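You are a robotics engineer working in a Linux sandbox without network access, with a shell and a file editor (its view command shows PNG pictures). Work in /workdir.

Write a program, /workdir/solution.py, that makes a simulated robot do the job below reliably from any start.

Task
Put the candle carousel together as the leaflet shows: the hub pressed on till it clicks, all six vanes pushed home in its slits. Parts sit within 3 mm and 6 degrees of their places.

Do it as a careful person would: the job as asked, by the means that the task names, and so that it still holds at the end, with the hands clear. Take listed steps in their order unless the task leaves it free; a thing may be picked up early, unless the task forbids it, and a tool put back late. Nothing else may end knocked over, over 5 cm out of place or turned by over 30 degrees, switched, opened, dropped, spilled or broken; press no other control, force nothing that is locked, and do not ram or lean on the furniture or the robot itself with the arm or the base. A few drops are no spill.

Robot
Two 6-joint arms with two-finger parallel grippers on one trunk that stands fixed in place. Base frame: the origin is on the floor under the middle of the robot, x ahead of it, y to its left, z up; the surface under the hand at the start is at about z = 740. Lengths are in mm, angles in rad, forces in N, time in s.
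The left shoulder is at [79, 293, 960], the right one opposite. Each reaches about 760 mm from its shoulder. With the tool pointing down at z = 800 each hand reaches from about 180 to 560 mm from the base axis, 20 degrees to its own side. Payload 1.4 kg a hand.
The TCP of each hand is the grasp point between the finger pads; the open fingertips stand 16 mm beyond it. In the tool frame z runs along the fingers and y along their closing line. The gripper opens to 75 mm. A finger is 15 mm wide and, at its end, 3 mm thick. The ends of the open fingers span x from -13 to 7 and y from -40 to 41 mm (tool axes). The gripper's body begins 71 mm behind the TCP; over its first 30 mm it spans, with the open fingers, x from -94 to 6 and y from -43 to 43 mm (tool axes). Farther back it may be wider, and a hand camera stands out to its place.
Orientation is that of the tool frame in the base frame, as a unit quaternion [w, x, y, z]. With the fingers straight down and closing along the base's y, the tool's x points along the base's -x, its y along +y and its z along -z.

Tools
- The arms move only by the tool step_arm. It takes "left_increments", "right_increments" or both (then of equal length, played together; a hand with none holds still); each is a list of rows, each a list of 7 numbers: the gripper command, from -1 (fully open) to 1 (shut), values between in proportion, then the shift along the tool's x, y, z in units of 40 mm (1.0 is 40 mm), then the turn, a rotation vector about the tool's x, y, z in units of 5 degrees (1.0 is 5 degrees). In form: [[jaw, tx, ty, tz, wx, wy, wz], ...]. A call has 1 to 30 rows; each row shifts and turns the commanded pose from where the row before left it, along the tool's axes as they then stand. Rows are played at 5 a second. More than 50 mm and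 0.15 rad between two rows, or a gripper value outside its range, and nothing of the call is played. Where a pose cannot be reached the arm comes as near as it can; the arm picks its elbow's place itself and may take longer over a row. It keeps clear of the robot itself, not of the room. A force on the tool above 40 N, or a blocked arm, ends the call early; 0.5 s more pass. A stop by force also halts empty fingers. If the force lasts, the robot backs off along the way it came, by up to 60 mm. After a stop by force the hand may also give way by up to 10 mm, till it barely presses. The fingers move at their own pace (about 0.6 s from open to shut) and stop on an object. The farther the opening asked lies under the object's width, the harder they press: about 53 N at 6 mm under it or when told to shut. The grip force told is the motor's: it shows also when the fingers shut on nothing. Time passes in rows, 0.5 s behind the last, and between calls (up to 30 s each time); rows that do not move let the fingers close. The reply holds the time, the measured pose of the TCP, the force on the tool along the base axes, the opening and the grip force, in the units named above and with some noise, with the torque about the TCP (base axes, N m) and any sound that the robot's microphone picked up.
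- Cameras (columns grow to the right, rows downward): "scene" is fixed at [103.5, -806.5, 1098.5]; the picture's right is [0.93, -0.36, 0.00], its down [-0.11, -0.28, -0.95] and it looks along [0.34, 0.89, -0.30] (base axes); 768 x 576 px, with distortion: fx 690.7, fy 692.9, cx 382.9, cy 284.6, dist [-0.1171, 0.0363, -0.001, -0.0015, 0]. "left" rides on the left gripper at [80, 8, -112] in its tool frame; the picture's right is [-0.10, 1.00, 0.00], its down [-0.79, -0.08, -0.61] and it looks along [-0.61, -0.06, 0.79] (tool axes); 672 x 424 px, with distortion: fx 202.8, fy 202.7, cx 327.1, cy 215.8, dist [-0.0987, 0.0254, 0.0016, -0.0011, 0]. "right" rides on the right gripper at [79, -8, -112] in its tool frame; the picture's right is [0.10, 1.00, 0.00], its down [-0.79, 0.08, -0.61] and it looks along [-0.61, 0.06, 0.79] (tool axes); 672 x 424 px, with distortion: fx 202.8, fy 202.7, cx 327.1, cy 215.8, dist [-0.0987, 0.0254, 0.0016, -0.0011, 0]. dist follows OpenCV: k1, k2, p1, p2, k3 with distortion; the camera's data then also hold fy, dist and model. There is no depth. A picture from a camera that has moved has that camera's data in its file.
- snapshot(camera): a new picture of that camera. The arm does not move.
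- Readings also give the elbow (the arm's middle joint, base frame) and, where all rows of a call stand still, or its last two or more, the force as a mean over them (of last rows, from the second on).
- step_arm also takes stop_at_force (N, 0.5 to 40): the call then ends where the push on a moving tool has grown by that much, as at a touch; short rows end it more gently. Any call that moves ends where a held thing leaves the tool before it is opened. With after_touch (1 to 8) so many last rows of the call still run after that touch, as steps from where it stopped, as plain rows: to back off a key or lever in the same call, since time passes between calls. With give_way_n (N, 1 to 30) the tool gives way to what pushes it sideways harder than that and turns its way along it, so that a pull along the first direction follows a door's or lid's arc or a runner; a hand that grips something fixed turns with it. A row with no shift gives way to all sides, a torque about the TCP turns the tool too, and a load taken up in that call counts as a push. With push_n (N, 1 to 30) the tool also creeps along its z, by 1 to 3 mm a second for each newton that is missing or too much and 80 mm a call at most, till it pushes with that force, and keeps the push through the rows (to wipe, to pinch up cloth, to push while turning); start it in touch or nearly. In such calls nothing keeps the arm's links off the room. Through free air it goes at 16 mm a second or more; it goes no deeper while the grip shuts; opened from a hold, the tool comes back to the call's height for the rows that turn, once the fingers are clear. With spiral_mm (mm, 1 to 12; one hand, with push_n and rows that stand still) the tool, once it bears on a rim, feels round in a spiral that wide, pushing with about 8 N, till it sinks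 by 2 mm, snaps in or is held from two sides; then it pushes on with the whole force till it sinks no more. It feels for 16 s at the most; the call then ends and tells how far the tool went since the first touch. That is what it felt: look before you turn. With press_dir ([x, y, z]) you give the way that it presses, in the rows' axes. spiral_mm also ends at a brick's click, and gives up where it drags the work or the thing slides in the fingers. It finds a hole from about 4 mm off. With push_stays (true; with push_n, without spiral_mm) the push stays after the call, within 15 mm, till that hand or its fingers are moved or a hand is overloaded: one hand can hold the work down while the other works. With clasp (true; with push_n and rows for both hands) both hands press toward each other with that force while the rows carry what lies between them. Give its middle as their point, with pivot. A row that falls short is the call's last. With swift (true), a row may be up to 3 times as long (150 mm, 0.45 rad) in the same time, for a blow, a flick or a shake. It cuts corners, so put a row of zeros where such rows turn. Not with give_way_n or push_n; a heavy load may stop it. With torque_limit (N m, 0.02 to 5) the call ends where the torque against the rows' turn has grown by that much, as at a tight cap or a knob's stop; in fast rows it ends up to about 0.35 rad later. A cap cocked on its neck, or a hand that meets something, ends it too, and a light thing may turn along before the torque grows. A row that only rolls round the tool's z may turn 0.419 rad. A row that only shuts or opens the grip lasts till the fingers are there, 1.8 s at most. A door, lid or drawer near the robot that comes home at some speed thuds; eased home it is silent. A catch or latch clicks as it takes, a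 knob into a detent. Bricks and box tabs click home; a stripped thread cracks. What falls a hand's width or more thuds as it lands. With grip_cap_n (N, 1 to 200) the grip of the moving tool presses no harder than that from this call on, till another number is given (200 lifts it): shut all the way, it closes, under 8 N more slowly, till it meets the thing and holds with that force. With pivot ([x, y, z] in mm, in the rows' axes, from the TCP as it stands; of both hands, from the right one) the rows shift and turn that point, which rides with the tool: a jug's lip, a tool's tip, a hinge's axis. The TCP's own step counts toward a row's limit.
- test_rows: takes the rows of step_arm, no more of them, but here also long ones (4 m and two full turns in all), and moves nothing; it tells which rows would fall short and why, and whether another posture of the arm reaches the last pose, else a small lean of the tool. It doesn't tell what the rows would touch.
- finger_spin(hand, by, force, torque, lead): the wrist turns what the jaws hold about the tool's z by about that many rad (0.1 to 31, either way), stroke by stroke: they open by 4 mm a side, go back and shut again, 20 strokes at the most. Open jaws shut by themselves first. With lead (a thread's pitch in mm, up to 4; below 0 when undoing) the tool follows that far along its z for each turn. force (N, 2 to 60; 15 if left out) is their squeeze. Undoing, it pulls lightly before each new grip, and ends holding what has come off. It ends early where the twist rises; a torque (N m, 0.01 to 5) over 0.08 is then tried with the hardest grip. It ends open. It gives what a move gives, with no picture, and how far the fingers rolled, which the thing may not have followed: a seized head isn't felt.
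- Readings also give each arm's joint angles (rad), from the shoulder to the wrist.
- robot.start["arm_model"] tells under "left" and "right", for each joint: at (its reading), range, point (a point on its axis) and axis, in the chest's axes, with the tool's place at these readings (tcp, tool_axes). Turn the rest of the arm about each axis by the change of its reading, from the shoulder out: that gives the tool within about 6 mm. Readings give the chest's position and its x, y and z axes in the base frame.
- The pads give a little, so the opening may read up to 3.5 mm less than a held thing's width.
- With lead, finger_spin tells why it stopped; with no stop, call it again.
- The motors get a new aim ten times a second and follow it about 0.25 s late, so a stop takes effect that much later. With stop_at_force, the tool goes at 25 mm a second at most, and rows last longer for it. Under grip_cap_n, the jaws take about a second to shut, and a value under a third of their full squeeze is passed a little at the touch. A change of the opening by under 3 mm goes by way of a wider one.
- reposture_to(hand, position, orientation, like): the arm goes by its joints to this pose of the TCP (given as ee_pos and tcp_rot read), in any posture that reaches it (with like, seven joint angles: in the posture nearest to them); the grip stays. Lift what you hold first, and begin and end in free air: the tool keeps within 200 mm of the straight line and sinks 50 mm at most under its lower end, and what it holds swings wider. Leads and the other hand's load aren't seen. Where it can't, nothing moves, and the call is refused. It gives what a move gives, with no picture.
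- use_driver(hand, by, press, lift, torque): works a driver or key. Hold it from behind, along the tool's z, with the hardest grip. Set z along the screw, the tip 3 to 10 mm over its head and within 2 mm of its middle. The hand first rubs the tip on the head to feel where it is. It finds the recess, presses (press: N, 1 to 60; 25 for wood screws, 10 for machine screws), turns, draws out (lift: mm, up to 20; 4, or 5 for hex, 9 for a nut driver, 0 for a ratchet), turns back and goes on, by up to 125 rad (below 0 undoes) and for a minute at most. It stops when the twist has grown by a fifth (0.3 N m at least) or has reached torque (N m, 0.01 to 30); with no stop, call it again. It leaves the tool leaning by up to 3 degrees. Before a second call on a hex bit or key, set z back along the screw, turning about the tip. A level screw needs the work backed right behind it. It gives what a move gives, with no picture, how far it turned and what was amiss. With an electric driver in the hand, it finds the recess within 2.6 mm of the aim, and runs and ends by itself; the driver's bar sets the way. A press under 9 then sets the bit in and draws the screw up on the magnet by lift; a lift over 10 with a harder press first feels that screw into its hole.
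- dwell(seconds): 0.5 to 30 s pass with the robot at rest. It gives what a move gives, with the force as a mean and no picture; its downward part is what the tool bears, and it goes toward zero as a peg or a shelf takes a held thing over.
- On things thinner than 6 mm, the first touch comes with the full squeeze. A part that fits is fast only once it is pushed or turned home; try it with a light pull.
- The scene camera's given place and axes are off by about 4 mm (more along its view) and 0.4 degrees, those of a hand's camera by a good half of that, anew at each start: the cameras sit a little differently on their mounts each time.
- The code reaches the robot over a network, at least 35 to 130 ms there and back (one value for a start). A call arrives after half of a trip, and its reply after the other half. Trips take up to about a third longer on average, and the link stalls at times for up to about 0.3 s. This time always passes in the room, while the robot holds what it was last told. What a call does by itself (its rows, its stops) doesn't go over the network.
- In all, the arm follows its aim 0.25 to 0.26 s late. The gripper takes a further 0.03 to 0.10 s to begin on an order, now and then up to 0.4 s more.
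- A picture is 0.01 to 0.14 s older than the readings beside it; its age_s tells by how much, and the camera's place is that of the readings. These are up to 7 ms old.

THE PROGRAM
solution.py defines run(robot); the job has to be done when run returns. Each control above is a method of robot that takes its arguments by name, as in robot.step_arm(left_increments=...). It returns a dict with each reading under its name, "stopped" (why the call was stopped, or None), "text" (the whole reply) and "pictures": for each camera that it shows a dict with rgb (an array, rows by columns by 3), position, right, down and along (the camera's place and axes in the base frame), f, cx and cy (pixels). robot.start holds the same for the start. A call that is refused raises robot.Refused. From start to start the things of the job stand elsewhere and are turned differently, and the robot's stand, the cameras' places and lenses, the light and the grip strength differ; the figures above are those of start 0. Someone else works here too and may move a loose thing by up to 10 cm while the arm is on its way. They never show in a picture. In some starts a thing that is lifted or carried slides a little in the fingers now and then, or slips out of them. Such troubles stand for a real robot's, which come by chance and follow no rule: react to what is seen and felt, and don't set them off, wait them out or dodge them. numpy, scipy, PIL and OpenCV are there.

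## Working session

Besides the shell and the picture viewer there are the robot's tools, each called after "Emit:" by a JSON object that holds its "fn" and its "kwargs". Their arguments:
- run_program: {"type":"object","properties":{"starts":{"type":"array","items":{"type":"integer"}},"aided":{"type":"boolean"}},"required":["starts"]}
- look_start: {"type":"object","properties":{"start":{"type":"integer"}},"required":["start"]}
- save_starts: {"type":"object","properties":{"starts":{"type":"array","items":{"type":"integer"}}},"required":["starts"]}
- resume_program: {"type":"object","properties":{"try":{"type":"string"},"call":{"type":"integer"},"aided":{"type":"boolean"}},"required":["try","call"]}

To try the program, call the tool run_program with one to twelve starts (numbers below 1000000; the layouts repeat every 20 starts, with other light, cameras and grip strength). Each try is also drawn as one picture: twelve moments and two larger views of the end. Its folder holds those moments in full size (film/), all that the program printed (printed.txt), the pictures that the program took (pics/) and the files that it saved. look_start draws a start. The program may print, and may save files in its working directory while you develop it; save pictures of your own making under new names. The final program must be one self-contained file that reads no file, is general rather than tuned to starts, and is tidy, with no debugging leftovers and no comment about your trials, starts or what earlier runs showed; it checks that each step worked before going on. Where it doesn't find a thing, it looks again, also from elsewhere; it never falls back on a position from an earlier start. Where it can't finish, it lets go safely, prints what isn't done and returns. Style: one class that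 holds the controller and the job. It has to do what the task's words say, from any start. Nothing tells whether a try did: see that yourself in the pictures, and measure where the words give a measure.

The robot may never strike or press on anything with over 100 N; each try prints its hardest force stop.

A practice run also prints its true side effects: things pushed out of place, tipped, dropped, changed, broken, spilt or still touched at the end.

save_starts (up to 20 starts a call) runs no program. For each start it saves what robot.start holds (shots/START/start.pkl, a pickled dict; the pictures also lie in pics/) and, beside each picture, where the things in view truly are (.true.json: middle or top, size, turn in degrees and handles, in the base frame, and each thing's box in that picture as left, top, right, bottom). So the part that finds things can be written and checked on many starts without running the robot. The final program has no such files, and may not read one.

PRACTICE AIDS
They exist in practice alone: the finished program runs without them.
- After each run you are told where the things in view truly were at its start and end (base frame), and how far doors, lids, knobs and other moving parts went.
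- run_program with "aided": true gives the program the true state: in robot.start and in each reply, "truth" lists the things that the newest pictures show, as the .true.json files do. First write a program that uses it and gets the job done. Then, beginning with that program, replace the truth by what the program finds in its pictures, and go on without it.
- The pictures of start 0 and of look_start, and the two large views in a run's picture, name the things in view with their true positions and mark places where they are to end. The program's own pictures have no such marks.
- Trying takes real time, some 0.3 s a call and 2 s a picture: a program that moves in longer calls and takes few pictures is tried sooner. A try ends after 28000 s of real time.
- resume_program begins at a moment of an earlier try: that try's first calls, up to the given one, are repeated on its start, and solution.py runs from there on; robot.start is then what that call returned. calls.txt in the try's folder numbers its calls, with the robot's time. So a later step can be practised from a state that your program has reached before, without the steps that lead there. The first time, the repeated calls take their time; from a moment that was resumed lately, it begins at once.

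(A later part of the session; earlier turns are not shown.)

```bash
cd /workdir; cat dev/geo.py
```

```text
from types import SimpleNamespace
import cv2
import numpy as np
from scipy.spatial import ConvexHull
from scipy.spatial.transform import Rotation

def pose(p=(0,0,0),R=None):
    T=np.eye(4); T[:3,3]=p
    if R is not None: T[:3,:3]=R
    return T
def turn(v): return Rotation.from_rotvec(v).as_matrix()
def rotvec(R): return Rotation.from_matrix(R).as_rotvec()
def rx(d): return pose(R=turn([np.radians(d),0,0]))
def ry(d): return pose(R=turn([0,np.radians(d),0]))
def rz(d): return pose(R=turn([0,0,np.radians(d)]))
def at(x,y,z): return pose((x,y,z))
def inv(T): return pose(-T[:3,:3].T@T[:3,3],T[:3,:3].T)
def apply(T,P): return np.asarray(P,float)@T[:3,:3].T+T[:3,3]
def unit(v): return v/np.maximum(np.linalg.norm(v,axis=-1,keepdims=True),1e-9)

TABLE,WOOD,WALNUT,RED,GREEN,WHITE,BRASS,STEEL,HOLE,HAND,OTHER=range(11)
COLOURS=np.array([[85,125,130],[190,150,105],[110,75,62],[165,45,52],[45,100,60],[215,205,192],[125,95,28],[125,120,118],[38,24,18],[62,62,64],[120,120,120]],float)

def box(x0,x1,y0,y1,z0,z1): return np.array([[x,y,z] for x in(x0,x1) for y in(y0,y1) for z in(z0,z1)],float)
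def prism(outline,z0,z1): return np.array([[x,y,z] for z in(z0,z1) for x,y in outline],float)
def lathe(profile,n=20):
    a=np.arange(n)*2*np.pi/n; k=2/(1+np.cos(np.pi/n))
    return np.array([[k*r*np.cos(t),k*r*np.sin(t),z] for r,z in profile for t in a])
def shape(parts):
    solids,edges,offset=[],[],0
    for k,(points,material) in enumerate(parts):
        hull=ConvexHull(points)
        planes=np.unique(hull.equations.round(6),axis=0)
        centre=(points.min(0)+points.max(0))/2
        solids.append((planes,centre,np.linalg.norm(points-centre,axis=1).max(),material))
        for f,(tri,near) in enumerate(zip(hull.simplices,hull.neighbors)):
            for i,g in enumerate(near):
                if f<g and hull.equations[f,:3]@hull.equations[g,:3]<.99999:
                    edges.append([offset+tri[i-1],offset+tri[i-2],k,*hull.equations[f,:3],*hull.equations[g,:3]])
        offset+=len(points)
    E=np.array(edges); V=np.vstack([p for p,_ in parts]); centre=(V.min(0)+V.max(0))/2
    a,b=E[:,0].astype(int),E[:,1].astype(int)
    skin=np.vstack([np.linspace(V[i],V[j],2+int(np.linalg.norm(V[i]-V[j])/4)) for i,j in zip(a,b)])
    skin=skin[np.unique((skin/3).round(),axis=0,return_index=True)[1]]
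    return SimpleNamespace(V=V,skin=skin,a=a,b=b,solid=E[:,2].astype(int),n1=E[:,3:6],n2=E[:,6:9],solids=solids,
                           centre=centre,radius=np.linalg.norm(V-centre,axis=1).max())

DIM=dict(b_r=85,b_h=22,b_ch=1.5,b_c0=2,m_x=50,m_a=7,m_b=6.5,c_hole=3.3,cup_y=65,cup_r=10.5,cup_h=36,cup_in=7.5,fl_r=15,fl_h=1.5,
  rod=2.5,pl_0=17,pl_1=21,pl_r=34,bead_r=7,bead_0=79,bead_1=103,bead_c=2.5,tree_d=21,tree_a=110,tree_r=11,tree_h=66,tree_r2=8.5,tree_z2=35,tree_r3=6,tree_z3=48,
  a_in=42,a_out=58,a_t=6,a_c=88,k_x=14,k_y=9,k_0=128,k_hole=4,dot_r=2.6,dot_0=37,dot_1=62,dot_2=87,dot_a=28,dot_b=57,dot_d=50,
  can_r=7,can_h=52,can_t=60,can_tr=1.5,f_r0=5,f_r=8.5,f_z1=14,f_z2=21,f_r2=8,f_r3=4.5,f_z3=30,f_r4=.6,
  h_a=24,h_h=24,s_z=12,s_a=35,s_w=6.3,s_t=3.3,h_hole=3,
  v_t=5,v_1=-24,v_2=25,v_w=16,v_3=33,v_w3=14,v_4=39,v_w4=8.5,v_e=41.5,v_0=-41.5,v_h=2,
  r_x=110,r_y=95,r_h=8,r_1=-85,r_2=-28,r_3=23,r_4=80,r_w=4,r_l=91,k_a=85,k_b=120,k_h=22,
  g_x=6,g_x2=6.5,g_tip=16,g_t=3,g_t2=23,g_z2=-56,g_back=-6,g_xb=-48,g_zb=-32,g_in=0,g_t1=6.5,g_x1=6.2,g_xm=-24,g_i1=.5,g_i2=1,g_i3=2,g_i4=3)
def parts(d):
    d=SimpleNamespace(**d); P={}
    P['base']=[(lathe([(d.b_r-d.b_c0,0),(d.b_r,d.b_c0),(d.b_r,d.b_h-d.b_ch),(d.b_r-d.b_ch,d.b_h)],64),WALNUT),(lathe([(d.c_hole,d.b_h-1),(d.c_hole,d.b_h+.05)],12),HOLE)]
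    for s in(-1,1):
        P['base']+=[(box(s*d.m_x-d.m_a,s*d.m_x+d.m_a,-d.m_b,d.m_b,d.b_h-1,d.b_h+.05),HOLE)]
        P['base']+=[(lathe([(r,d.b_h),(r,z)])+[0,s*d.cup_y,0],m) for r,z,m in((d.fl_r,d.b_h+d.fl_h,BRASS),(d.cup_r,d.cup_h,BRASS),(d.cup_in,d.cup_h+.05,HOLE))]
    P['spindle']=[(lathe([(d.rod,0),(d.rod,176)],12),STEEL),(lathe([(d.pl_r,d.pl_0),(d.pl_r,d.pl_1)],40),WHITE),
        (lathe([(d.bead_r-d.bead_c,d.bead_0),(d.bead_r,d.bead_0+d.bead_c),(d.bead_r,d.bead_1-d.bead_c),(d.bead_r-d.bead_c,d.bead_1)],16),RED)]
    for k in range(3):
        T=rz(d.tree_a+120*k)@at(d.tree_d,0,0)
        P['spindle']+=[(apply(T,lathe(p,16)),GREEN) for p in([(d.tree_r,d.pl_1),(d.tree_r2-2,d.tree_z2)],[(d.tree_r2,d.tree_z2),(d.tree_r3-2,d.tree_z3)],[(d.tree_r3,d.tree_z3),(.3,d.tree_h)])]
    P['arch']=[(box(-d.k_x,d.k_x,-d.k_y,d.k_y,d.k_0,148),WOOD),(lathe([(d.k_hole,d.k_0-.05),(d.k_hole,148.05)],12),HOLE)]
    for s in(-1,1):
        P['arch']+=[(box(s*d.a_in,s*d.a_out,-d.a_t,d.a_t,12,d.a_c),WOOD),(box(s*44,s*56,-d.a_t+.3,d.a_t-.3,0,12),WOOD)]
        for k in range(6):
            P['arch']+=[(np.array([[s*r*np.cos(t),y,d.a_c+r*np.sin(t)] for r in(d.a_in,d.a_out) for y in(-d.a_t,d.a_t) for t in np.radians([13*k,13*k+13])]),WOOD)]
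        for x,z in[(d.dot_d,d.dot_0),(d.dot_d,d.dot_1),(d.dot_d,d.dot_2)]+[(d.dot_d*np.cos(t),d.a_c+d.dot_d*np.sin(t)) for t in np.radians([d.dot_a,d.dot_b])]:
            P['arch']+=[(apply(at(s*x,0,z)@rx(90),lathe([(d.dot_r,-d.a_t-.3),(d.dot_r,d.a_t+.3)],12)),RED)]
    P['candle']=[(lathe([(d.can_r,0),(d.can_r,d.can_h),(d.can_tr,d.can_t)]),WHITE)]
    P['finial']=[(lathe([(d.f_r0,8),(d.f_r,d.f_z1),(d.f_r2,d.f_z2),(d.f_r3,d.f_z3),(d.f_r4,38)]),GREEN)]
    c=d.h_a/np.cos(np.pi/6)
    P['hub']=[(prism([(c*np.cos(t),c*np.sin(t)) for t in np.radians(30+60*np.arange(6))],0,d.h_h),RED),(lathe([(d.h_hole,-.05),(d.h_hole,d.h_h+.05)],12),HOLE)]
    P['hub']+=[(apply(rz(60*k)@at(d.h_a,0,d.s_z)@rx(d.s_a),box(-1,.05,-d.s_w,d.s_w,-d.s_t,d.s_t)),HOLE) for k in range(6)]
    blade=[(d.v_1,d.v_t),(d.v_2,d.v_w),(d.v_3,d.v_w3),(d.v_4,d.v_w4)]
    P['vane']=[(box(d.v_0,d.v_1,-d.v_t,d.v_t,-d.v_h,d.v_h),WOOD),(prism(blade+[(d.v_e,0)]+[(x,-y) for x,y in blade],-d.v_h,d.v_h),WOOD)]
    P['rest']=[(box(-d.r_x,d.r_x,-d.r_y,d.r_y,0,d.r_h),WALNUT)]+[(box(x-d.r_w,x+d.r_w,-d.r_l,d.r_l,d.r_h,20),WOOD) for x in(d.r_1,d.r_2,d.r_3,d.r_4)]
    P['block']=[(box(-d.k_a,d.k_a,-d.k_b,d.k_b,0,d.k_h),WOOD)]
    P['finger']=[(np.array([[x,y,z] for x,z,ys in[(d.g_x,d.g_tip,(0,d.g_t)),(d.g_back,d.g_tip,(0,d.g_t)),(d.g_x1,-5,(0,d.g_t1)),(d.g_xm,-5,(d.g_i1,d.g_t1))] for y in ys]),HAND),
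        (np.array([[x,y,z] for x,z,ys in[(d.g_x1,-5,(0,d.g_t1)),(d.g_xm,-5,(d.g_i1,d.g_t1)),(d.g_x2,d.g_z2,(d.g_i2,d.g_t2)),(d.g_xb,d.g_zb,(d.g_i3,12)),(d.g_xb,d.g_z2,(d.g_i4,20))] for y in ys]),HAND),
        (np.array([[x,y,z] for y in(6,14) for x,z in[(-48,-32),(-94,-56),(-94,-62),(-48,-62)]],float),HAND),(box(-48,7,0,24,-68,-56),HAND)]
    P['finger2']=[(p*[1,-1,1],m) for p,m in P['finger']]
    P['palm']=[(box(-94,7,-45,45,-90,-64),HAND),(lathe([(30,-200),(30,-90)],12)+[-44,0,0],HAND),(box(-96,-70,-20,20,-200,-90),HAND)]
    P['lens']=[(box(-20,75,-12,12,-126,-114),HAND),(box(72,101,-20,20,-135,-105),HAND)]
    return P

def project(pic,Q):
    z=np.maximum(Q[...,2],1e-3); x,y=Q[...,0]/z,Q[...,1]/z
    k1,k2,p1,p2,k3=pic['dist']; r=x*x+y*y; g=1+r*(k1+r*(k2+r*k3))
    return np.stack([pic['f']*(x*g+2*p1*x*y+p2*(r+2*x*x))+pic['cx'],pic['fy']*(y*g+p1*(r+2*y*y)+2*p2*x*y)+pic['cy']],-1)

def cast(bodies,eye,rays):
    """First hit of each unit ray: distance, body, solid, material, normal."""
    n=len(rays); depth=np.full(n,1e5); body=np.full(n,-1); solid=np.full(n,-1); material=np.full(n,OTHER); normal=np.zeros((n,3))
    for i,(form,T) in enumerate(bodies):
        o=apply(inv(T),eye); D=rays@T[:3,:3]
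        def near(idx,centre,radius):
            c=centre-o; return idx[c@c-np.maximum(D[idx]@c,0)**2<radius**2]
        some=near(np.arange(n),form.centre,form.radius)
        for k,(planes,centre,radius,stuff) in enumerate(form.solids if len(some) else()):
            idx=near(some,centre,radius)
            if not len(idx): continue
            slope=D[idx]@planes[:,:3].T
            t=-(planes[:,:3]@o+planes[:,3])/np.where(np.abs(slope)<1e-9,1e-9,slope)
            enter=np.where(slope<=-1e-9,t,-1e9); face=enter.argmax(1); t0=enter.max(1)
            hit=(t0>0)&(t0<np.where(slope>-1e-9,t,1e9).min(1))&(t0<depth[idx]); idx=idx[hit]
            depth[idx],body[idx],solid[idx],material[idx]=t0[hit],i,k,stuff
            normal[idx]=planes[face[hit],:3]@T[:3,:3].T
    return depth,body,solid,material,normal

def outline(pic,C,bodies,targets,spacing=2.5):
    """Points on the visible edges of the target bodies, with what lies on either side."""
    eye=C[:3,3]; back=inv(C); rows=[]; H,W=pic['rgb'].shape[:2]
    for i in targets:
        form,T=bodies[i]; A,B=form.V[form.a],form.V[form.b]; to=apply(inv(T),eye)-A
        f1,f2=(to*form.n1).sum(1)>0,(to*form.n2).sum(1)>0
        Qa,Qb=apply(back@T,A),apply(back@T,B)
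        e=np.flatnonzero(((f1!=f2)|(f1&f2&((form.n1*form.n2).sum(1)<.8)))&(np.maximum(Qa[:,2],Qb[:,2])>20))
        if not len(e): continue
        length=np.r_[0,np.cumsum(pic['f']*np.linalg.norm(unit(Qa[e])-unit(Qb[e]),axis=1))]+1e-6*np.arange(len(e)+1)
        s=np.arange(spacing/2,length[-1],spacing); k=np.searchsorted(length,s)-1
        u=(s-length[k])/(length[k+1]-length[k]); e=e[k]
        local=A[e]+u[:,None]*(B[e]-A[e])
        rows.append(np.c_[np.full(len(e),i),form.solid[e],e,u,local,apply(T,local),unit((B[e]-A[e])@T[:3,:3].T)])
    rows=np.vstack(rows+[np.zeros((0,13))]); Q=apply(back,rows[:,7:10]); uv=project(pic,Q)
    rows=rows[(Q[:,2]>.45*np.linalg.norm(Q,axis=1))&(uv.min(1)>4)&(uv[:,0]<W-5)&(uv[:,1]<H-5)]
    X=rows[:,7:10]; far=np.linalg.norm(X-eye,axis=1); side=unit(np.cross(rows[:,10:13],X-eye))*(.5*far/pic['f'])[:,None]
    hits=[cast(bodies,eye,unit(X+s*side-eye)) for s in(-1,1)]
    own=[(h[1]==rows[:,0])&(h[2]==rows[:,1]) for h in hits]
    keep=(own[0]|own[1])&(own[0]|(hits[0][0]>far-3))&(own[1]|(hits[1][0]>far-3))
    keep&=(hits[0][3]!=hits[1][3])|(np.abs(hits[0][0]-hits[1][0])>8)|((hits[0][4]*hits[1][4]).sum(1)<.8)
    uv=project(pic,apply(back,X)); along=unit(project(pic,apply(back,X+.1*rows[:,10:13]))-uv); normal=np.c_[-along[:,1],along[:,0]]
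    normal*=np.sign(((project(pic,apply(back,X+side))-uv)*normal).sum(1))[:,None]
    return SimpleNamespace(body=rows[keep,0].astype(int),edge=rows[keep,2].astype(int),u=rows[keep,3],local=rows[keep,4:7],uv=uv[keep],normal=normal[keep],
                           sides=np.c_[hits[0][3],hits[1][3]][keep])

def tone(rgb):
    """Brightness and two hue axes on a log scale."""
    r,g,b=np.moveaxis(np.log(rgb+12.),-1,0)
    return np.stack([(r+g+b)/3,r-g,g-b],-1)
SPREAD=np.array([[.45,.13,.1],[.4,.1,.15],[.45,.17,.17],[.4,.35,.15],[.5,.25,.2],[.35,.07,.1],[.6,.15,.45],[.6,.1,.12],[.5,.25,.3],[.4,.07,.08],[.9,.3,.25]])
def likeness(rgb,material):
    """How well colours fit a material, from 0 to 1."""
    d=(((tone(rgb)-tone(COLOURS)[material])/SPREAD[material])**2).sum(-1)
    return 1/(1+d/6)**2

def candidates(image,pts,reach,count=4):
    """The likeliest colour steps along each point's normal: offsets (px) and weights."""
    t=np.arange(-reach-2.5,reach+2.6,.5); grid=(pts.uv[:,None]+t[None,:,None]*pts.normal[:,None]).astype(np.float32)
    line=cv2.remap(image,grid[...,0],grid[...,1],cv2.INTER_CUBIC,borderMode=cv2.BORDER_REPLICATE).clip(0,255)
    step=line[:,6:-4]-line[:,4:-6]+line[:,7:-3]-line[:,3:-7]
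    grey=step.mean(-1,keepdims=True); size=np.sqrt(grey[...,0]**2+2*((step-grey)**2).sum(-1))/3
    before,after=line[:,1:-9],line[:,9:-1]; a,b=pts.sides[:,:1],pts.sides[:,1:]
    fit=likeness(before,a)*likeness(after,b); swapped=likeness(before,b)*likeness(after,a)
    weight=np.sqrt(fit)*fit/(fit+swapped)*size**2/(size**2+5**2)
    left,mid,right=size[:,:-2],size[:,1:-1],size[:,2:]
    weight=np.where((mid>=left)&(mid>right),weight[:,1:-1],0)
    place=t[6:-6]+.25*(left-right)/np.minimum(left-2*mid+right,-1e-6)
    best=np.argsort(-weight,axis=1)[:,:count]
    weight=np.take_along_axis(weight,best,1)
    return np.where(weight>0,np.take_along_axis(place,best,1),0),weight
def camera_pose(pic): return pose(pic['position'],Rotation.from_matrix(np.array([pic['right'],pic['down'],pic['along']]).T).as_matrix())

def gap(one,two,limit):
    """Least distance between two placed shapes, if it is under the limit."""
    best=limit
    for (form,T),(other,U) in((one,two),(two,one)):
        rel=inv(T)@U
        if np.linalg.norm(apply(rel,other.centre)-form.centre)>form.radius+other.radius+best: break
        P=apply(rel,other.skin); P=P[np.linalg.norm(P-form.centre,axis=1)<form.radius+best]
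        for planes,centre,radius,_ in form.solids if len(P) else():
            near=P[((P-centre)**2).sum(1)<(radius+max(best,0))**2]
            if len(near): best=min(best,(near@planes[:,:3].T+planes[:,3]).max(1).min())
    return best

JOINTS=[0,1,3,4,5,6]
def arm_links(model,chest):
    axes=unit(np.array(model['axis'])[JOINTS]); cross=np.array([np.cross(np.eye(3),a) for a in axes])
    return SimpleNamespace(rest=np.array(model['at'])[JOINTS],limits=np.array(model['range'])[JOINTS],points=np.array(model['point'])[JOINTS]+chest,axes=axes,cross=cross,
        tool=pose(np.array(model['tcp'])+chest,Rotation.from_matrix(np.array(model['tool_axes']).T).as_matrix()))
def forward(links,q):
    """The tool's pose, and each joint's point and axis."""
    a=(q-links.rest)[:,None,None]; turns=np.eye(3)+np.sin(a)*links.cross+(1-np.cos(a))*links.cross@links.cross
    R,t,points,axes=np.eye(3),np.zeros(3),np.empty((6,3)),np.empty((6,3))
    for i in range(6):
        points[i],axes[i]=R@links.points[i]+t,R@links.axes[i]
        R=R@turns[i]; t=points[i]-R@links.points[i]
    return pose(t,R)@links.tool,points,axes
def inverse(links,T,q):
    q=np.array(q,float)
    for _ in range(40):
        now,points,axes=forward(links,q); miss=np.r_[T[:3,3]-now[:3,3],200*rotvec(T[:3,:3]@now[:3,:3].T)]
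        if np.abs(miss).max()<.01: return q
        J=np.c_[np.cross(axes,now[:3,3]-points),200*axes].T
        step=np.linalg.solve(J.T@J+20*np.eye(6),J.T@miss); q+=step*min(1,.4/np.abs(step).max())
    return None
def slack(links,q):
    """How far a posture is from the joints' ends and from the stretched elbow (rad)."""
    return -1 if q is None else min((q-links.limits[:,0]).min(),(links.limits[:,1]-q).min(),q[2]-.45)
DOWN=pose(R=np.diag([-1.,1,-1]))
def aim(p,heading,lean,roll=0): return pose(p)@rz(heading)@ry(-lean)@DOWN@rz(roll)

def classify(image):
    """For each pixel, the share that each material has in explaining its colour."""
    shade=tone(image).astype(np.float32); mean=tone(COLOURS).astype(np.float32); spread=SPREAD.astype(np.float32)
    fit=np.stack([1/(1+(((shade-m)/s)**2).sum(-1)/6)**4/s.prod() for m,s in zip(mean,spread)])
    return fit/fit.sum(0)
def search(shares,pts,motion,rng):
    """The mix of image motions (points, 2, modes; unit variance) that lays the outline best on the right materials."""
    keep=pts.sides[:,0]!=pts.sides[:,1]; modes=motion.shape[2]
    if keep.sum()<10: return np.zeros(modes)
    keep=rng.permutation(np.flatnonzero(keep))[:350]
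    uv,normal,sides,motion=pts.uv[keep],pts.normal[keep],pts.sides[keep],motion[keep].astype(np.float32)
    extent=np.sqrt((motion**2).sum((1,2)).mean()); H,W=shares.shape[1:]
    tries=rng.normal(size=(3000,modes)); tries[0]=0
    for scale in(1,.5,.25,.12,.06):
        blur=float(np.clip(.15*extent*scale,.7,5)); soft=np.stack([cv2.GaussianBlur(s,(0,0),blur) for s in shares])
        moved=uv.astype(np.float32)+np.einsum('nkm,tm->tnk',motion,tries.astype(np.float32),optimize=True); score=-.003*len(uv)*(tries**2).sum(1)
        for k,sign in enumerate((-1,1)):
            p=(moved+sign*(1+blur)*normal+.5).astype(int); x,y=p[...,0].clip(0,W-1),p[...,1].clip(0,H-1)
            score+=(soft[sides[:,k],y,x]-soft[sides[:,1-k],y,x]).sum(1)
        best=tries[np.argsort(-score)[:20]]
        tries=np.vstack([best,np.repeat(best,40,0)+rng.normal(size=(800,modes))*scale*.35])
    return best[0]
```

```bash
cd /workdir; cat dev/x2.py dev/watchdog.py dev/calib.py dev/dim.json dev/ortho.py dev/errmodel.py dev/err2.py dev/truthlib.py dev/mont.py; cat dev/e3.py
```

```text
import pickle,time
HALF=dict(base=18,spindle=88,arch=74,finial=19,candle=32,vane=0,hub=12,block=11,rest=10)
def truth_pose(t):
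    k=t['name'].split()[-1]; return at(*t['centre'])@rz(t['yaw'])@at(0,0,-HALF[k])
class X:
    def __init__(s,robot,model=None):
        s.r=robot; s.last=dict(robot.start); s.log=[]; H=('left','right')
        s.links={h:arm_links((model or robot.start['arm_model'])[h],np.array([0,0,960.])) for h in H}
        s.cmd={h:s.meas(h) for h in H}; s.jaw={h:-1. if s.last[h+'_grip_force']<3 else 1. for h in H}
        s.S={k:shape(v) for k,v in parts(DIM).items()}; s.things={}
        s.fixed=[(shape([(box(180,900,-800,800,700,740),TABLE)]),np.eye(4)),(shape([(box(-200,140,-450,450,700,905),OTHER)]),np.eye(4)),
                 (shape([(np.array([[x,y,z] for y in(-350,400) for x,z in[(600,740),(740,1010),(900,1010),(900,740)]],float),OTHER)]),np.eye(4))]
        s.keep('start',robot.start)
    def keep(s,tag,r,**k):
        s.last={**s.last,**r}
        d={a:b for a,b in s.last.items() if a!='pictures'}
        d['pictures']={c:dict(p) for c,p in r.get('pictures',{}).items()} if tag.startswith('pic') or tag=='start' else {}
        d['tag']=tag; d['cmd']={h:T.copy() for h,T in s.cmd.items()}; d.update(k); s.log.append(d)
    def meas(s,h): q=s.last[h+'_tcp_rot']; return pose(s.last[h+'_ee_pos'],Rotation.from_quat([*q[1:],q[0]]).as_matrix())
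    def q(s,h): return inverse(s.links[h],s.cmd[h],np.array(s.last[h+'_joint angles'])[JOINTS])
    def hand(s,h,T,op=None):
        op=s.last[h+'_opening'] if op is None else op
        return [(s.S['finger'],T@at(0,op/2,0)),(s.S['finger2'],T@at(0,-op/2,0)),(s.S['palm'],T),(s.S['lens'],T)]
    def clear(s,h,T,lim=60):
        o='left' if h=='right' else 'right'
        obs=list(s.things.values())+s.fixed+s.hand(o,s.meas(o))
        for a in s.hand(h,T,75):
            for b in obs: lim=gap(b,a,lim)
        return lim
    def jpath(s,h,q0,q1):
        L=s.links[h];T0,T1=forward(L,q0)[0],forward(L,q1)[0]
        n=int(np.ceil(max(np.abs(q1-q0).max()/.08,np.linalg.norm(T1[:3,3]-T0[:3,3])/25,np.linalg.norm(rotvec(T0[:3,:3].T@T1[:3,:3]))/.1,1)))
        return [forward(L,q0+(q1-q0)*u)[0] for u in np.arange(1,n+1)/n]
    def play(s,h,path,hold=0,**k):
        rows=[];T=s.cmd[h]
        for U in path:
            D=inv(T)@U; rows.append([float(v) for v in[s.jaw[h],*(D[:3,3]/40),*(np.degrees(rotvec(D[:3,:3]))/5)]]); T=U
        rows+=[[s.jaw[h],0,0,0,0,0,0]]*hold; s.cmd[h]=T
        for i in range(0,len(rows),30):
            r=s.r.step_arm(**{h+'_increments':rows[i:i+30]},**k); s.keep('move',r,hand=h)
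            if r['stopped'] or 'out of reach' in r['text']:
                print('STOP',r['stopped'],s.notes(r)); s.cmd[h]=s.meas(h); break
        return r
    def notes(s,r): return [l for l in r['text'].split('\n') if not l.split(':')[0] in r]
    def pic(s,c,tag=''):
        r=s.r.snapshot(camera=c); s.keep('pic'+tag,r,cam=c); return r['pictures'][c]
    def save(s,n='log.pkl'): pickle.dump(s.log,open(n,'wb'))
    def see_truth(s):
        cnt={}
        for t in s.last['truth']:
            k=t['name'].split()[-1]
            if k in HALF: cnt[k]=cnt.get(k,-1)+1; s.things[k+str(cnt[k])]=(s.S[k],truth_pose(t))

def _watchdog(seconds):
    import signal, threading, os, sys
    def bell(*_): raise KeyboardInterrupt('watchdog')
    try: signal.signal(signal.SIGALRM, bell); signal.alarm(seconds)
    except Exception as e: print('no alarm', e)
    def kill(): print('watchdog kill', flush=True); os._exit(3)
    t = threading.Timer(seconds + 60, kill); t.daemon = True; t.start()
    def off():
        t.cancel()
        try: signal.alarm(0)
        except Exception: pass
    return off
import sys; sys.path.insert(0,'/workdir/dev')
from geo import *; from truthlib import *
np.set_printoptions(precision=2,suppress=True,linewidth=170)
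HALF=dict(base=18,spindle=88,arch=74,finial=19,candle=32,vane=0,hub=12,block=11,rest=10)
def truth_pose(t):
    k=t['name'].split()[-1]; return at(*t['centre'])@rz(t['yaw'])@at(0,0,-HALF[k])
TAB=shape([(box(180,900,-800,800,700,740),TABLE)])
def crude_hand(op):
    P=[(box(-94,8,-62,62,-200,-62),HAND)]
    for s in(-1,1): P.append((np.array([[x,s*(op/2+y),z] for x,y,z in[(8,-1,17),(-14,-1,17),(8,5,17),(-14,5,17),(8,-1,-65),(-94,-1,-65),(8,40,-55),(-40,40,-55)]],float),HAND))
    return shape(P)
def draw(pic,pts,res=None,sc=3,crop=None):
    im=pic['rgb'][...,::-1]; 
    if crop is None:
        lo=np.maximum(pts.uv.min(0)-10,0).astype(int);hi=(pts.uv.max(0)+10).astype(int);crop=[*lo,*hi]
    im=cv2.resize(np.ascontiguousarray(im[crop[1]:crop[3],crop[0]:crop[2]]),None,fx=sc,fy=sc,interpolation=cv2.INTER_CUBIC)
    for i,p in enumerate((pts.uv-crop[:2]+.5)*sc-.5):
        col=(0,255,0) if res is None or res[i]>.5 else(255,0,255)
        cv2.circle(im,(int(p[0]*16),int(p[1]*16)),16,col,-1,cv2.LINE_AA,4)
    return im
def jac(pic,C,X,normal):
    Q=apply(inv(C),X); uv=project(pic,Q)
    g=np.stack([((project(pic,Q+1e-3*e)-uv)*normal).sum(1)/1e-3 for e in np.eye(3)],1)@C[:3,:3].T
    return uv,g
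def fitcam(pic,C,bodies,targets,sched=(16,8,4,2.5),prior=(10,.03),spacing=3,free=None):
    image=cv2.GaussianBlur(pic['rgb'].astype(np.float32),(0,0),.6); tot=np.zeros(6)
    for reach in sched:
        pts=outline(pic,C,bodies,targets,spacing); off,w=candidates(image,pts,reach)
        X=np.zeros((len(off),3))
        for i in targets: X[pts.body==i]=apply(bodies[i][1],pts.local[pts.body==i])
        for sig in np.geomspace(reach/2,max(reach/6,.5),5):
            uv,g=jac(pic,C,X,pts.normal); r=off-((uv-pts.uv)*pts.normal).sum(1)[:,None]
            p=w*np.exp(-.5*(r/sig)**2); W=p.sum(1)/(p.sum(1)+.05); res=(p*r).sum(1)/(p.sum(1)+1e-12)
            Jm=-np.c_[g,np.cross(X-C[:3,3],g)]; L=np.diag(np.repeat(1/np.array(prior)**2,3))
            d=np.linalg.solve(Jm.T@(Jm*W[:,None])/(4*sig**2)+L,Jm.T@(W*res)/(4*sig**2)-L@tot); tot+=d
            C=pose(C[:3,3]+d[:3],turn(d[3:])@C[:3,:3])
    pts.uv=uv; pts.X=X; pts.g=g
    return C,pts,res,W
if __name__=='__main__':
    S={k:shape(v) for k,v in parts(DIM).items()}
    i=int(sys.argv[1]);D=truth(i);pic=start(i)['pictures']['scene']
    bodies=[(S[k],truth_pose(t)) for k in S for t in D[k]];n=len(bodies);bodies.append((TAB,np.eye(4)))
    import time;t=time.time()
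    C,pts,res,W=fitcam(pic,camera_pose(pic),bodies,range(n),prior=(4,.007));print(time.time()-t,len(W),W.mean(),np.sqrt((W*res**2).sum()/W.sum()),C[:3,3]-pic['position'])
    cv2.imwrite('/workdir/v/m.png',draw(pic,pts,W))
{"b_r": 85, "b_h": 20.80939298257522, "b_ch": 0.26825027290700015, "b_c0": 3.9999275958844565, "m_x": 50.22987914434444, "m_a": 6.41869044397047, "m_b": 6.358796984308531, "c_hole": 2.555715849723116, "cup_y": 64.32788431409324, "cup_r": 11.751136779436472, "cup_h": 35.23728277381383, "cup_in": 7.168259212182641, "fl_r": 15.817634896430521, "fl_h": 2.0791700590336637, "rod": 2.3988326557494357, "pl_0": 17.509023891882368, "pl_1": 21.885174621727355, "pl_r": 34, "bead_r": 6.696323122393966, "bead_0": 78.33619725250415, "bead_1": 102.49125453750736, "bead_c": 3.2007161818827927, "tree_d": 21.05844178189377, "tree_a": 119.9977447764599, "tree_r": 10.762950998793277, "tree_h": 62.75707211887651, "tree_r2": 8.342920517603956, "tree_z2": 36.14623350618224, "tree_r3": 5.470078080756188, "tree_z3": 49.48405048175091, "a_in": 42.35645580203975, "a_out": 58, "a_t": 5.743797279176699, "a_c": 87.40193847104612, "k_x": 13.514742053729307, "k_y": 9.010867526276101, "k_0": 126.91826819880318, "k_hole": 6.194403093961979, "dot_r": 2.476239313079222, "dot_0": 36.94354294532795, "dot_1": 62.01197586279447, "dot_2": 87.17306842103346, "dot_a": 28.417591758888527, "dot_b": 57.22152970441674, "dot_d": 50.09258915443286, "can_r": 7, "can_h": 56.47629299228852, "can_t": 64.50016966364299, "can_tr": 1.9332810587419642, "f_r0": 5.731854875448727, "f_r": 7.986769469069022, "f_z1": 11.859529870981552, "f_z2": 20.159884449275342, "f_r2": 8.339691136075812, "f_r3": 5.801687754127148, "f_z3": 27.29713318546746, "f_r4": 0.8736913299127468, "h_a": 24, "h_h": 24, "s_z": 11.546133779854735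, "s_a": 34.31040091434457, "s_w": 6.62529584779293, "s_t": 3.6851493473583994, "h_hole": 3.1004800102477867, "v_t": 4.752558598994695, "v_1": -24.65349645218622, "v_2": 26.023622668024142, "v_w": 15.97087770235113, "v_3": 35.517559624437, "v_w3": 14.462699929902357, "v_4": 41.322523964273756, "v_w4": 7.722405247749711, "v_e": 43.173738673375624, "v_0": -39.80924888656042, "v_h": 2, "r_x": 110, "r_y": 95, "r_h": 7.7753237654866165, "r_1": -82.51755772155714, "r_2": -26.32206515137232, "r_3": 26.066068538372175, "r_4": 82.41297796486941, "r_w": 3.723781441314621, "r_l": 90.05307440620723, "k_a": 85, "k_b": 120, "k_h": 22, "g_x": 6.629990546140495, "g_x2": 7.158726128538582, "g_tip": 16, "g_t": 3.015797232296076, "g_t2": 25.354353899759282, "g_z2": -55.55287390568483, "g_back": -5.797710204943273, "g_xb": -48.55118045707175, "g_zb": -31.247026364516483, "g_in": 0, "g_t1": 6.742911170772982, "g_x1": 5.29925824922458, "g_xm": -24.595777221497137, "g_i1": 0.5743716222953025, "g_i2": 3.1838784164753333, "g_i3": 2.38417943360741, "g_i4": 4.1899672263223}import numpy as np,cv2
def proj(P,c):
    Q=(P-c['position'])@np.array([c['right'],c['down'],c['along']]).T
    x,y=Q[...,0]/Q[...,2],Q[...,1]/Q[...,2];k1,k2,p1,p2,k3=c['dist'];r=x*x+y*y;g=1+k1*r+k2*r*r
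    return np.stack([c['f']*(x*g+2*p1*x*y+p2*(r+2*x*x))+c['cx'],c['fy']*(y*g+p1*(r+2*y*y)+2*p2*x*y)+c['cy']],-1)
def ortho(c,o,u,v,ur,vr,s=5,grid=10):
    a=np.arange(ur[0],ur[1],1/s);b=np.arange(vr[1],vr[0],-1/s)
    P=np.array(o)+a[None,:,None]*np.array(u)+b[:,None,None]*np.array(v)
    m=proj(P,c).astype(np.float32); im=cv2.remap(c['rgb'][...,::-1].copy(),m[...,0],m[...,1],cv2.INTER_CUBIC)
    ov=im.copy()
    for g in np.arange(np.ceil(ur[0]/grid)*grid,ur[1],grid):
        X=int((g-ur[0])*s);cv2.line(ov,(X,0),(X,9999),(255,255,255),1);cv2.putText(im,str(int(g)),(X+1,10),0,.35,(0,255,255))
    for g in np.arange(np.ceil(vr[0]/grid)*grid,vr[1],grid):
        Y=int((vr[1]-g)*s);cv2.line(ov,(0,Y),(9999,Y),(255,255,255),1);cv2.putText(im,str(int(g)),(0,Y-1),0,.35,(0,255,255))
    return cv2.addWeighted(im,.8,ov,.2,0)
import sys; sys.path.insert(0,'/workdir/dev')
from calib import *
import pickle
F=pickle.load(open('dev/fits.pkl','rb'))
def grav(links,q):
    T,P,A=forward(links,q); m=[(1,(P[1]+P[2])/2,1.5),(2,(P[2]+P[3])/2,1.0),(3,(P[3]+P[4])/2,.45),(4,P[5],.4),(5,apply(T,[-44,0,-85]),.7)]
    return np.array([sum(np.cross(c-P[j],[0,0,-9.81*w])@A[j] for k,c,w in m if k>=j) for j in range(6)])/1000
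def design(f,kind):
    L=f['links'];q=f['q'];T,P,A=forward(L,q);p=T[:3,3]
    Jq=np.c_[np.cross(A,p-P),A].T; cols=[];sd=[]
    def add(c,s): cols.append(c);sd.append(s)
    for j in range(6): add(Jq[:,j],.06)
    for e in np.eye(3): add(np.r_[e,0,0,0],1.5); add(np.r_[np.cross(e,p-[400,0,760]),e],.006)
    if 'tool' in kind:
        for e in T[:3,:3].T: add(np.r_[e,0,0,0],8); add(np.r_[0,0,0,e],.06)
    if 'cam' in kind:
        for e in T[:3,:3].T: add(np.r_[e,0,0,0],2); add(np.r_[0,0,0,e],.004)
    if 'grav' in kind:
        g=grav(L,q)
        for j in range(1,6): add(Jq[:,j]*g[j],.05)
    if 'gain' in kind:
        for j in range(6): add(Jq[:,j]*(q[j]-[.4,.4,1.6,.8,1.57,0][j]),.03)
    if 'back' in kind:
        s=np.sign(inverse(L,f['cmd'],q)-q)
        for j in range(6): add(Jq[:,j]*s[j],.005)
    return np.array(cols).T,np.array(sd)
if __name__=='__main__':
  for run in sorted({f['run'] for f in F if f['h']!='scene'}):
    for h in('left','right'):
        G=[f for f in F if f['run']==run and f['h']==h and f['W']>.47]; print(run,h,len(G))
        Y=[]
        for f in G: U=f['C']@inv(f['M']); Y.append(np.r_[U[:3,3]-f['T'][:3,3],rotvec(U[:3,:3]@f['T'][:3,:3].T)])
        Y=np.array(Y); w=np.tile([1,1,1,200,200,200],len(G))*2.
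        for kind in('cam','tool','cam grav','cam gain','tool grav','tool gain','tool grav gain','tool grav back'):
            D=[design(f,kind) for f in G];A=np.vstack([d[0] for d in D]);sd=D[0][1]
            x=np.linalg.solve((A.T*w**2)@A+np.diag(1/sd**2),(A.T*w**2)@Y.ravel());r=(Y.ravel()-A@x).reshape(-1,6)
            x2=x.copy();x2[sd<1]*=57.3
            print(f'  {kind:15}',r[:,:3].std(0),np.degrees(r[:,3:].std(0)),x2[:6].round(1),x2[12:].round(1) if kind in('tool grav back','cam') else '')
import sys; sys.path.insert(0,'/workdir/dev')
from calib import *
from errmodel import grav
import pickle
from scipy.optimize import least_squares
F=pickle.load(open('dev/fits.pkl','rb'))
for run in('runs/003_start0','runs/003_start13'):
 for h in('left','right'):
  G=[f for f in F if f['run']==run and f['h']==h];L=G[0]['links'];s0=pickle.load(open(run+'/log.pkl','rb'))[0]
  for f in G: f['g']=grav(L,f['q'])
  for gs in(1e-6,.01):
    def model(x,q,g): return pose(x[12:15])@forward(L,q+x[:6]+g*x[15:21])[0]
    def res(x,full=False):
        out=[]
        for f in G:
            T=model(x,f['q'],f['g'])@pose(x[6:9],turn(x[9:12]));U=f['C']@inv(f['M'])
            out.append(np.r_[U[:3,3]-T[:3,3],200*rotvec(U[:3,:3]@T[:3,:3].T)])
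        return np.array(out) if full else np.r_[np.ravel(out),x[6:9]/4,x[9:12]*100,x[15:]/gs/2]
    x=least_squares(res,np.zeros(21),loss='soft_l1',x_scale='jac').x;r=res(x,True)
    print(run,h,np.degrees(x[:6]),'mount',x[6:9],np.degrees(x[9:12]),'shift',x[12:15],'sag',np.degrees(x[16:19]),'res',r.std(0))
  T=model(x,L.rest,grav(L,L.rest)); print('    at start',T[:3,3]-L.tool[:3,3],np.degrees(rotvec(T[:3,:3]@L.tool[:3,:3].T)))
  if h=='left' and '13' in run: print(r.round(1)[:5])
import json,pickle,numpy as np
def truth(i):
    T={}
    for c in ['scene','left','right']:
        for t in json.load(open(f'/workdir/shots/{i}/pics/000_{c}.true.json'))['things']:
            T[(t['name'],tuple(t['centre']))]=t
    D={}
    for t in T.values(): D.setdefault(t['name'].split()[-1],[]).append(t)
    return D
def start(i): return pickle.load(open(f'/workdir/shots/{i}/start.pkl','rb'))
import sys,cv2,numpy as np
# usage: mont.py out cols scale files...
out,cols,sc=sys.argv[1],int(sys.argv[2]),float(sys.argv[3]); fs=sys.argv[4:]
ims=[]
for f in fs:
    crop=None
    if ':' in f: f,c=f.split(':'); crop=[int(v) for v in c.split(',')]
    im=cv2.imread(f)
    if crop: im=im[crop[1]:crop[3],crop[0]:crop[2]]
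    im=cv2.resize(im,None,fx=sc,fy=sc,interpolation=cv2.INTER_CUBIC if sc>1 else cv2.INTER_AREA)
    cv2.putText(im,f.split('/')[-1][:-4],(4,14),0,.45,(0,255,255),1); ims.append(im)
H=max(i.shape[0] for i in ims);W=max(i.shape[1] for i in ims)
ims=[np.pad(i,((0,H-i.shape[0]),(0,W-i.shape[1]),(0,0))) for i in ims]
while len(ims)%cols: ims.append(np.zeros_like(ims[0]))
cv2.imwrite(out,np.vstack([np.hstack(ims[i:i+cols]) for i in range(0,len(ims),cols)]))
def run(robot):
    off=_watchdog(500); x=X(robot); x.see_truth(); h='left'; L=x.links[h]
    def go(T,hold=1,v=None,**k):
        T0=x.cmd[h]
        if v: 
            n=int(np.ceil(np.linalg.norm(T[:3,3]-T0[:3,3])/v+1e-6)); path=[pose(T0[:3,3]+(T[:3,3]-T0[:3,3])*u,T[:3,:3]) for u in np.arange(1,n+1)/n]
        else: path=x.jpath(h,x.q(h),inverse(L,T,x.q(h)))
        r=x.play(h,path,hold,**k); m=x.meas(h); q=inverse(L,m,x.q(h))
        print('cmd',x.cmd[h][:3,3].round(1),'err',(m[:3,3]-x.cmd[h][:3,3]).round(1),np.degrees(rotvec(m[:3,:3]@x.cmd[h][:3,:3].T)).round(1),'dq',((q-x.q(h))*1000).round(0),'F',r[h+'_contact_force'],r[h+'_wrist_torque'],x.notes(r))
    try:
        x.play('right',x.jpath('right',x.q('right'),inverse(x.links['right'],aim([300,-300,950],0,10),x.q('right'))))
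        x.jaw[h]=1.
        go(aim([380,80,900],-35,30)); go(aim([400,40,800],-35,30))
        for z in(780,775,770,765,760,750,740,760,775,790): go(aim([400,40,z],-35,30),3,4)
        print('push_n'); go(aim([400,40,778],-35,30),1,4)
        D=x.cmd[h][:3,:3].T@[0,0,-1]
        go(x.cmd[h],10,4,push_n=12,press_dir=[float(v) for v in D]); go(x.cmd[h],3,4); go(aim([400,40,800],-35,30),2,4)
        print('stop'); go(aim([400,40,750],-35,30),0,2,stop_at_force=4); go(x.cmd[h],3,4); go(aim([400,40,800],-35,30),2,4)
        print('side'); go(aim([305,60,800],-35,30)); go(aim([305,60,762],-35,30),1,8)
        for k in range(1,7): go(aim([305+6*k,60-2*k,762],-35,30),3,3)
        go(aim([305,60,762],-35,30),1,8); go(aim([305,60,860],-35,30)); x.pic(h)
    finally: x.save(); off()
```

View /workdir/start0/pics/000_scene.png

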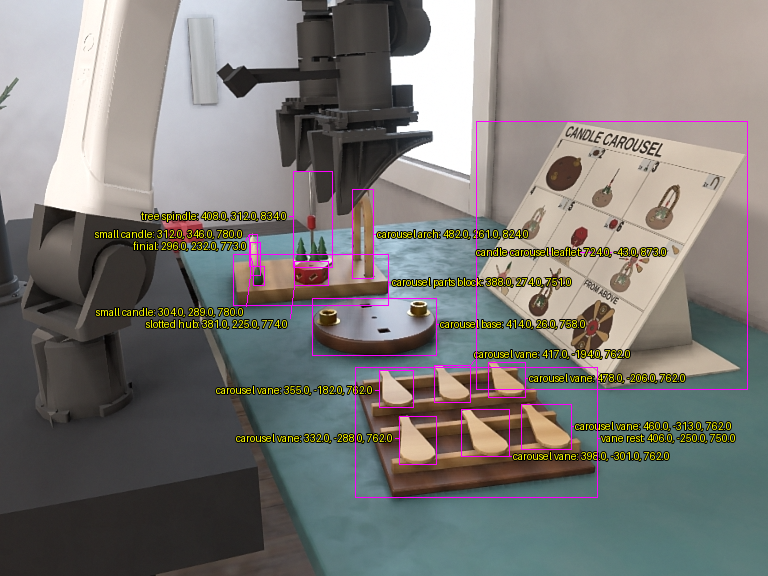

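View /workdir/start0/pics/000_left.png

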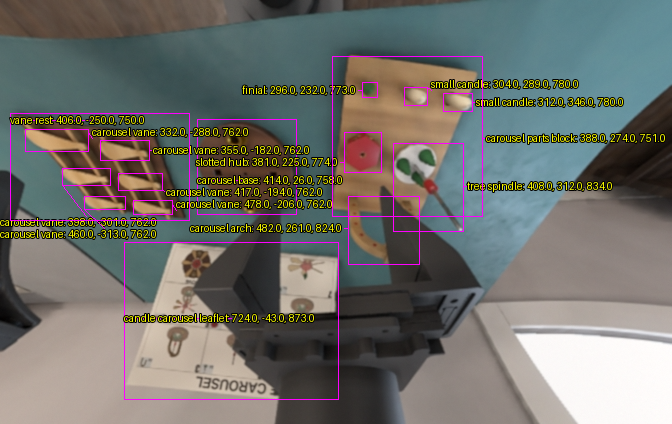

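```bash
cd /workdir; ls runs/003_start0 runs/003_start0/pics v | head -150; cat shots/0/pics/000_scene.true.json | head -c 5000
```

```text
runs/003_start0:
calls.txt
film
film.png
log.pkl
pics
printed.txt
solution.py

runs/003_start0/pics:
000_left.json
000_left.png
000_right.json
000_right.png
000_scene.json
000_scene.png
004_left.json
004_left.png
006_left.json
006_left.png
009_left.json
009_left.png
012_left.json
012_left.png
014_left.json
014_left.png
017_left.json
017_left.png
019_left.json
019_left.png
021_left.json
021_left.png
024_left.json
024_left.png
027_left.json
027_left.png
029_left.json
029_left.png
032_left.json
032_left.png
034_left.json
034_left.png
037_left.json
037_left.png
039_left.json
039_left.png
042_left.json
042_left.png
044_left.json
044_left.png
047_left.json
047_left.png
049_left.json
049_left.png
052_left.json
052_left.png
054_left.json
054_left.png
057_left.json
057_left.png
060_left.json
060_left.png
064_left.json
064_left.png
067_left.json
067_left.png
070_left.json
070_left.png
072_left.json
072_left.png
075_left.json
075_left.png
079_right.json
079_right.png
081_right.json
081_right.png
084_right.json
084_right.png
086_right.json
086_right.png
089_right.json
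089_right.png
091_right.json
091_right.png
093_right.json
093_right.png
096_right.json
096_right.png
098_right.json
098_right.png
100_right.json
100_right.png
103_right.json
103_right.png
105_right.json
105_right.png
108_right.json
108_right.png
110_right.json
110_right.png
112_right.json
112_right.png
114_right.json
114_right.png
117_right.json
117_right.png
119_right.json
119_right.png
121_right.json
121_right.png
124_right.json
124_right.png
126_right.json
126_right.png
128_right.json
128_right.png
132_right.json
132_right.png

v:
all.png
leaf.png
m.png
out.txt
parts.png
vanes.png
{"time_s": 0.0, "things": [{"name": "carousel base", "centre": [414.0, 26.0, 758.0], "size": [170.0, 170.0, 36.0], "yaw": -96.0, "tilt": 0, "foot_top_z": [740.0, 776.0], "box": [312, 298, 436, 355]}, {"name": "tree spindle", "centre": [408.0, 312.0, 834.0], "size": [68.0, 68.0, 176.0], "yaw": -98.0, "tilt": 0, "foot_top_z": [746.0, 922.0], "box": [293, 171, 332, 267]}, {"name": "carousel arch", "centre": [482.0, 261.0, 824.0], "size": [116.0, 18.0, 148.0], "yaw": -98.0, "tilt": 0, "foot_top_z": [750.0, 898.0], "box": [352, 189, 373, 278]}, {"name": "finial", "centre": [296.0, 232.0, 773.0], "size": [17.0, 17.0, 38.0], "yaw": -98.0, "tilt": 0, "foot_top_z": [754.0, 792.0], "box": [253, 266, 264, 285]}, {"name": "small candle", "centre": [312.0, 346.0, 780.0], "size": [14.0, 14.0, 64.0], "yaw": -98.0, "tilt": 0, "foot_top_z": [748.0, 812.0], "box": [249, 234, 257, 266]}, {"name": "small candle", "centre": [304.0, 289.0, 780.0], "size": [14.0, 14.0, 64.0], "yaw": -98.0, "tilt": 0, "foot_top_z": [748.0, 812.0], "box": [250, 242, 260, 275]}, {"name": "carousel vane", "centre": [355.0, -182.0, 762.0], "size": [83.0, 32.0, 4.0], "yaw": -99.0, "tilt": 0, "foot_top_z": [760.0, 764.0], "box": [379, 370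, 413, 407]}, {"name": "carousel vane", "centre": [332.0, -288.0, 762.0], "size": [83.0, 32.0, 4.0], "yaw": -102.0, "tilt": 0, "foot_top_z": [760.0, 764.0], "box": [399, 416, 436, 464]}, {"name": "carousel vane", "centre": [417.0, -194.0, 762.0], "size": [83.0, 32.0, 4.0], "yaw": -101.0, "tilt": 0, "foot_top_z": [760.0, 764.0], "box": [434, 365, 470, 402]}, {"name": "carousel vane", "centre": [398.0, -301.0, 762.0], "size": [83.0, 32.0, 4.0], "yaw": -98.0, "tilt": 0, "foot_top_z": [760.0, 764.0], "box": [461, 409, 509, 456]}, {"name": "carousel vane", "centre": [478.0, -206.0, 762.0], "size": [83.0, 32.0, 4.0], "yaw": -103.0, "tilt": 0, "foot_top_z": [760.0, 764.0], "box": [488, 362, 525, 397]}, {"name": "carousel vane", "centre": [460.0, -313.0, 762.0], "size": [83.0, 32.0, 4.0], "yaw": -100.0, "tilt": 0, "foot_top_z": [760.0, 764.0], "box": [521, 404, 571, 449]}, {"name": "slotted hub", "centre": [381.0, 225.0, 774.0], "size": [48.0, 55.0, 24.0], "yaw": -98.0, "tilt": 0, "foot_top_z": [762.0, 786.0], "box": [294, 261, 328, 285]}, {"name": "carousel parts block", "centre": [388.0, 274.0, 751.0], "size": [170.0, 240.0, 22.0], "yaw": -98.0, "tilt": 0, "foot_top_z": [740.0, 762.0], "box": [233, 254, 388, 305]}, {"name": "vane rest", "centre": [406.0, -250.0, 750.0], "size": [220.0, 190.0, 20.0], "yaw": -101.0, "tilt": 0, "foot_top_z": [740.0, 760.0], "box": [355, 367, 597, 497]}, {"name": "candle carousel leaflet", "centre": [724.0, -43.0, 873.0], "size": [420.0, 193.0, 265.0], "yaw": -98.0, "tilt": 0, "foot_top_z": [740.0, 1005.0], "box": [476, 121, 747, 389]}]}
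```

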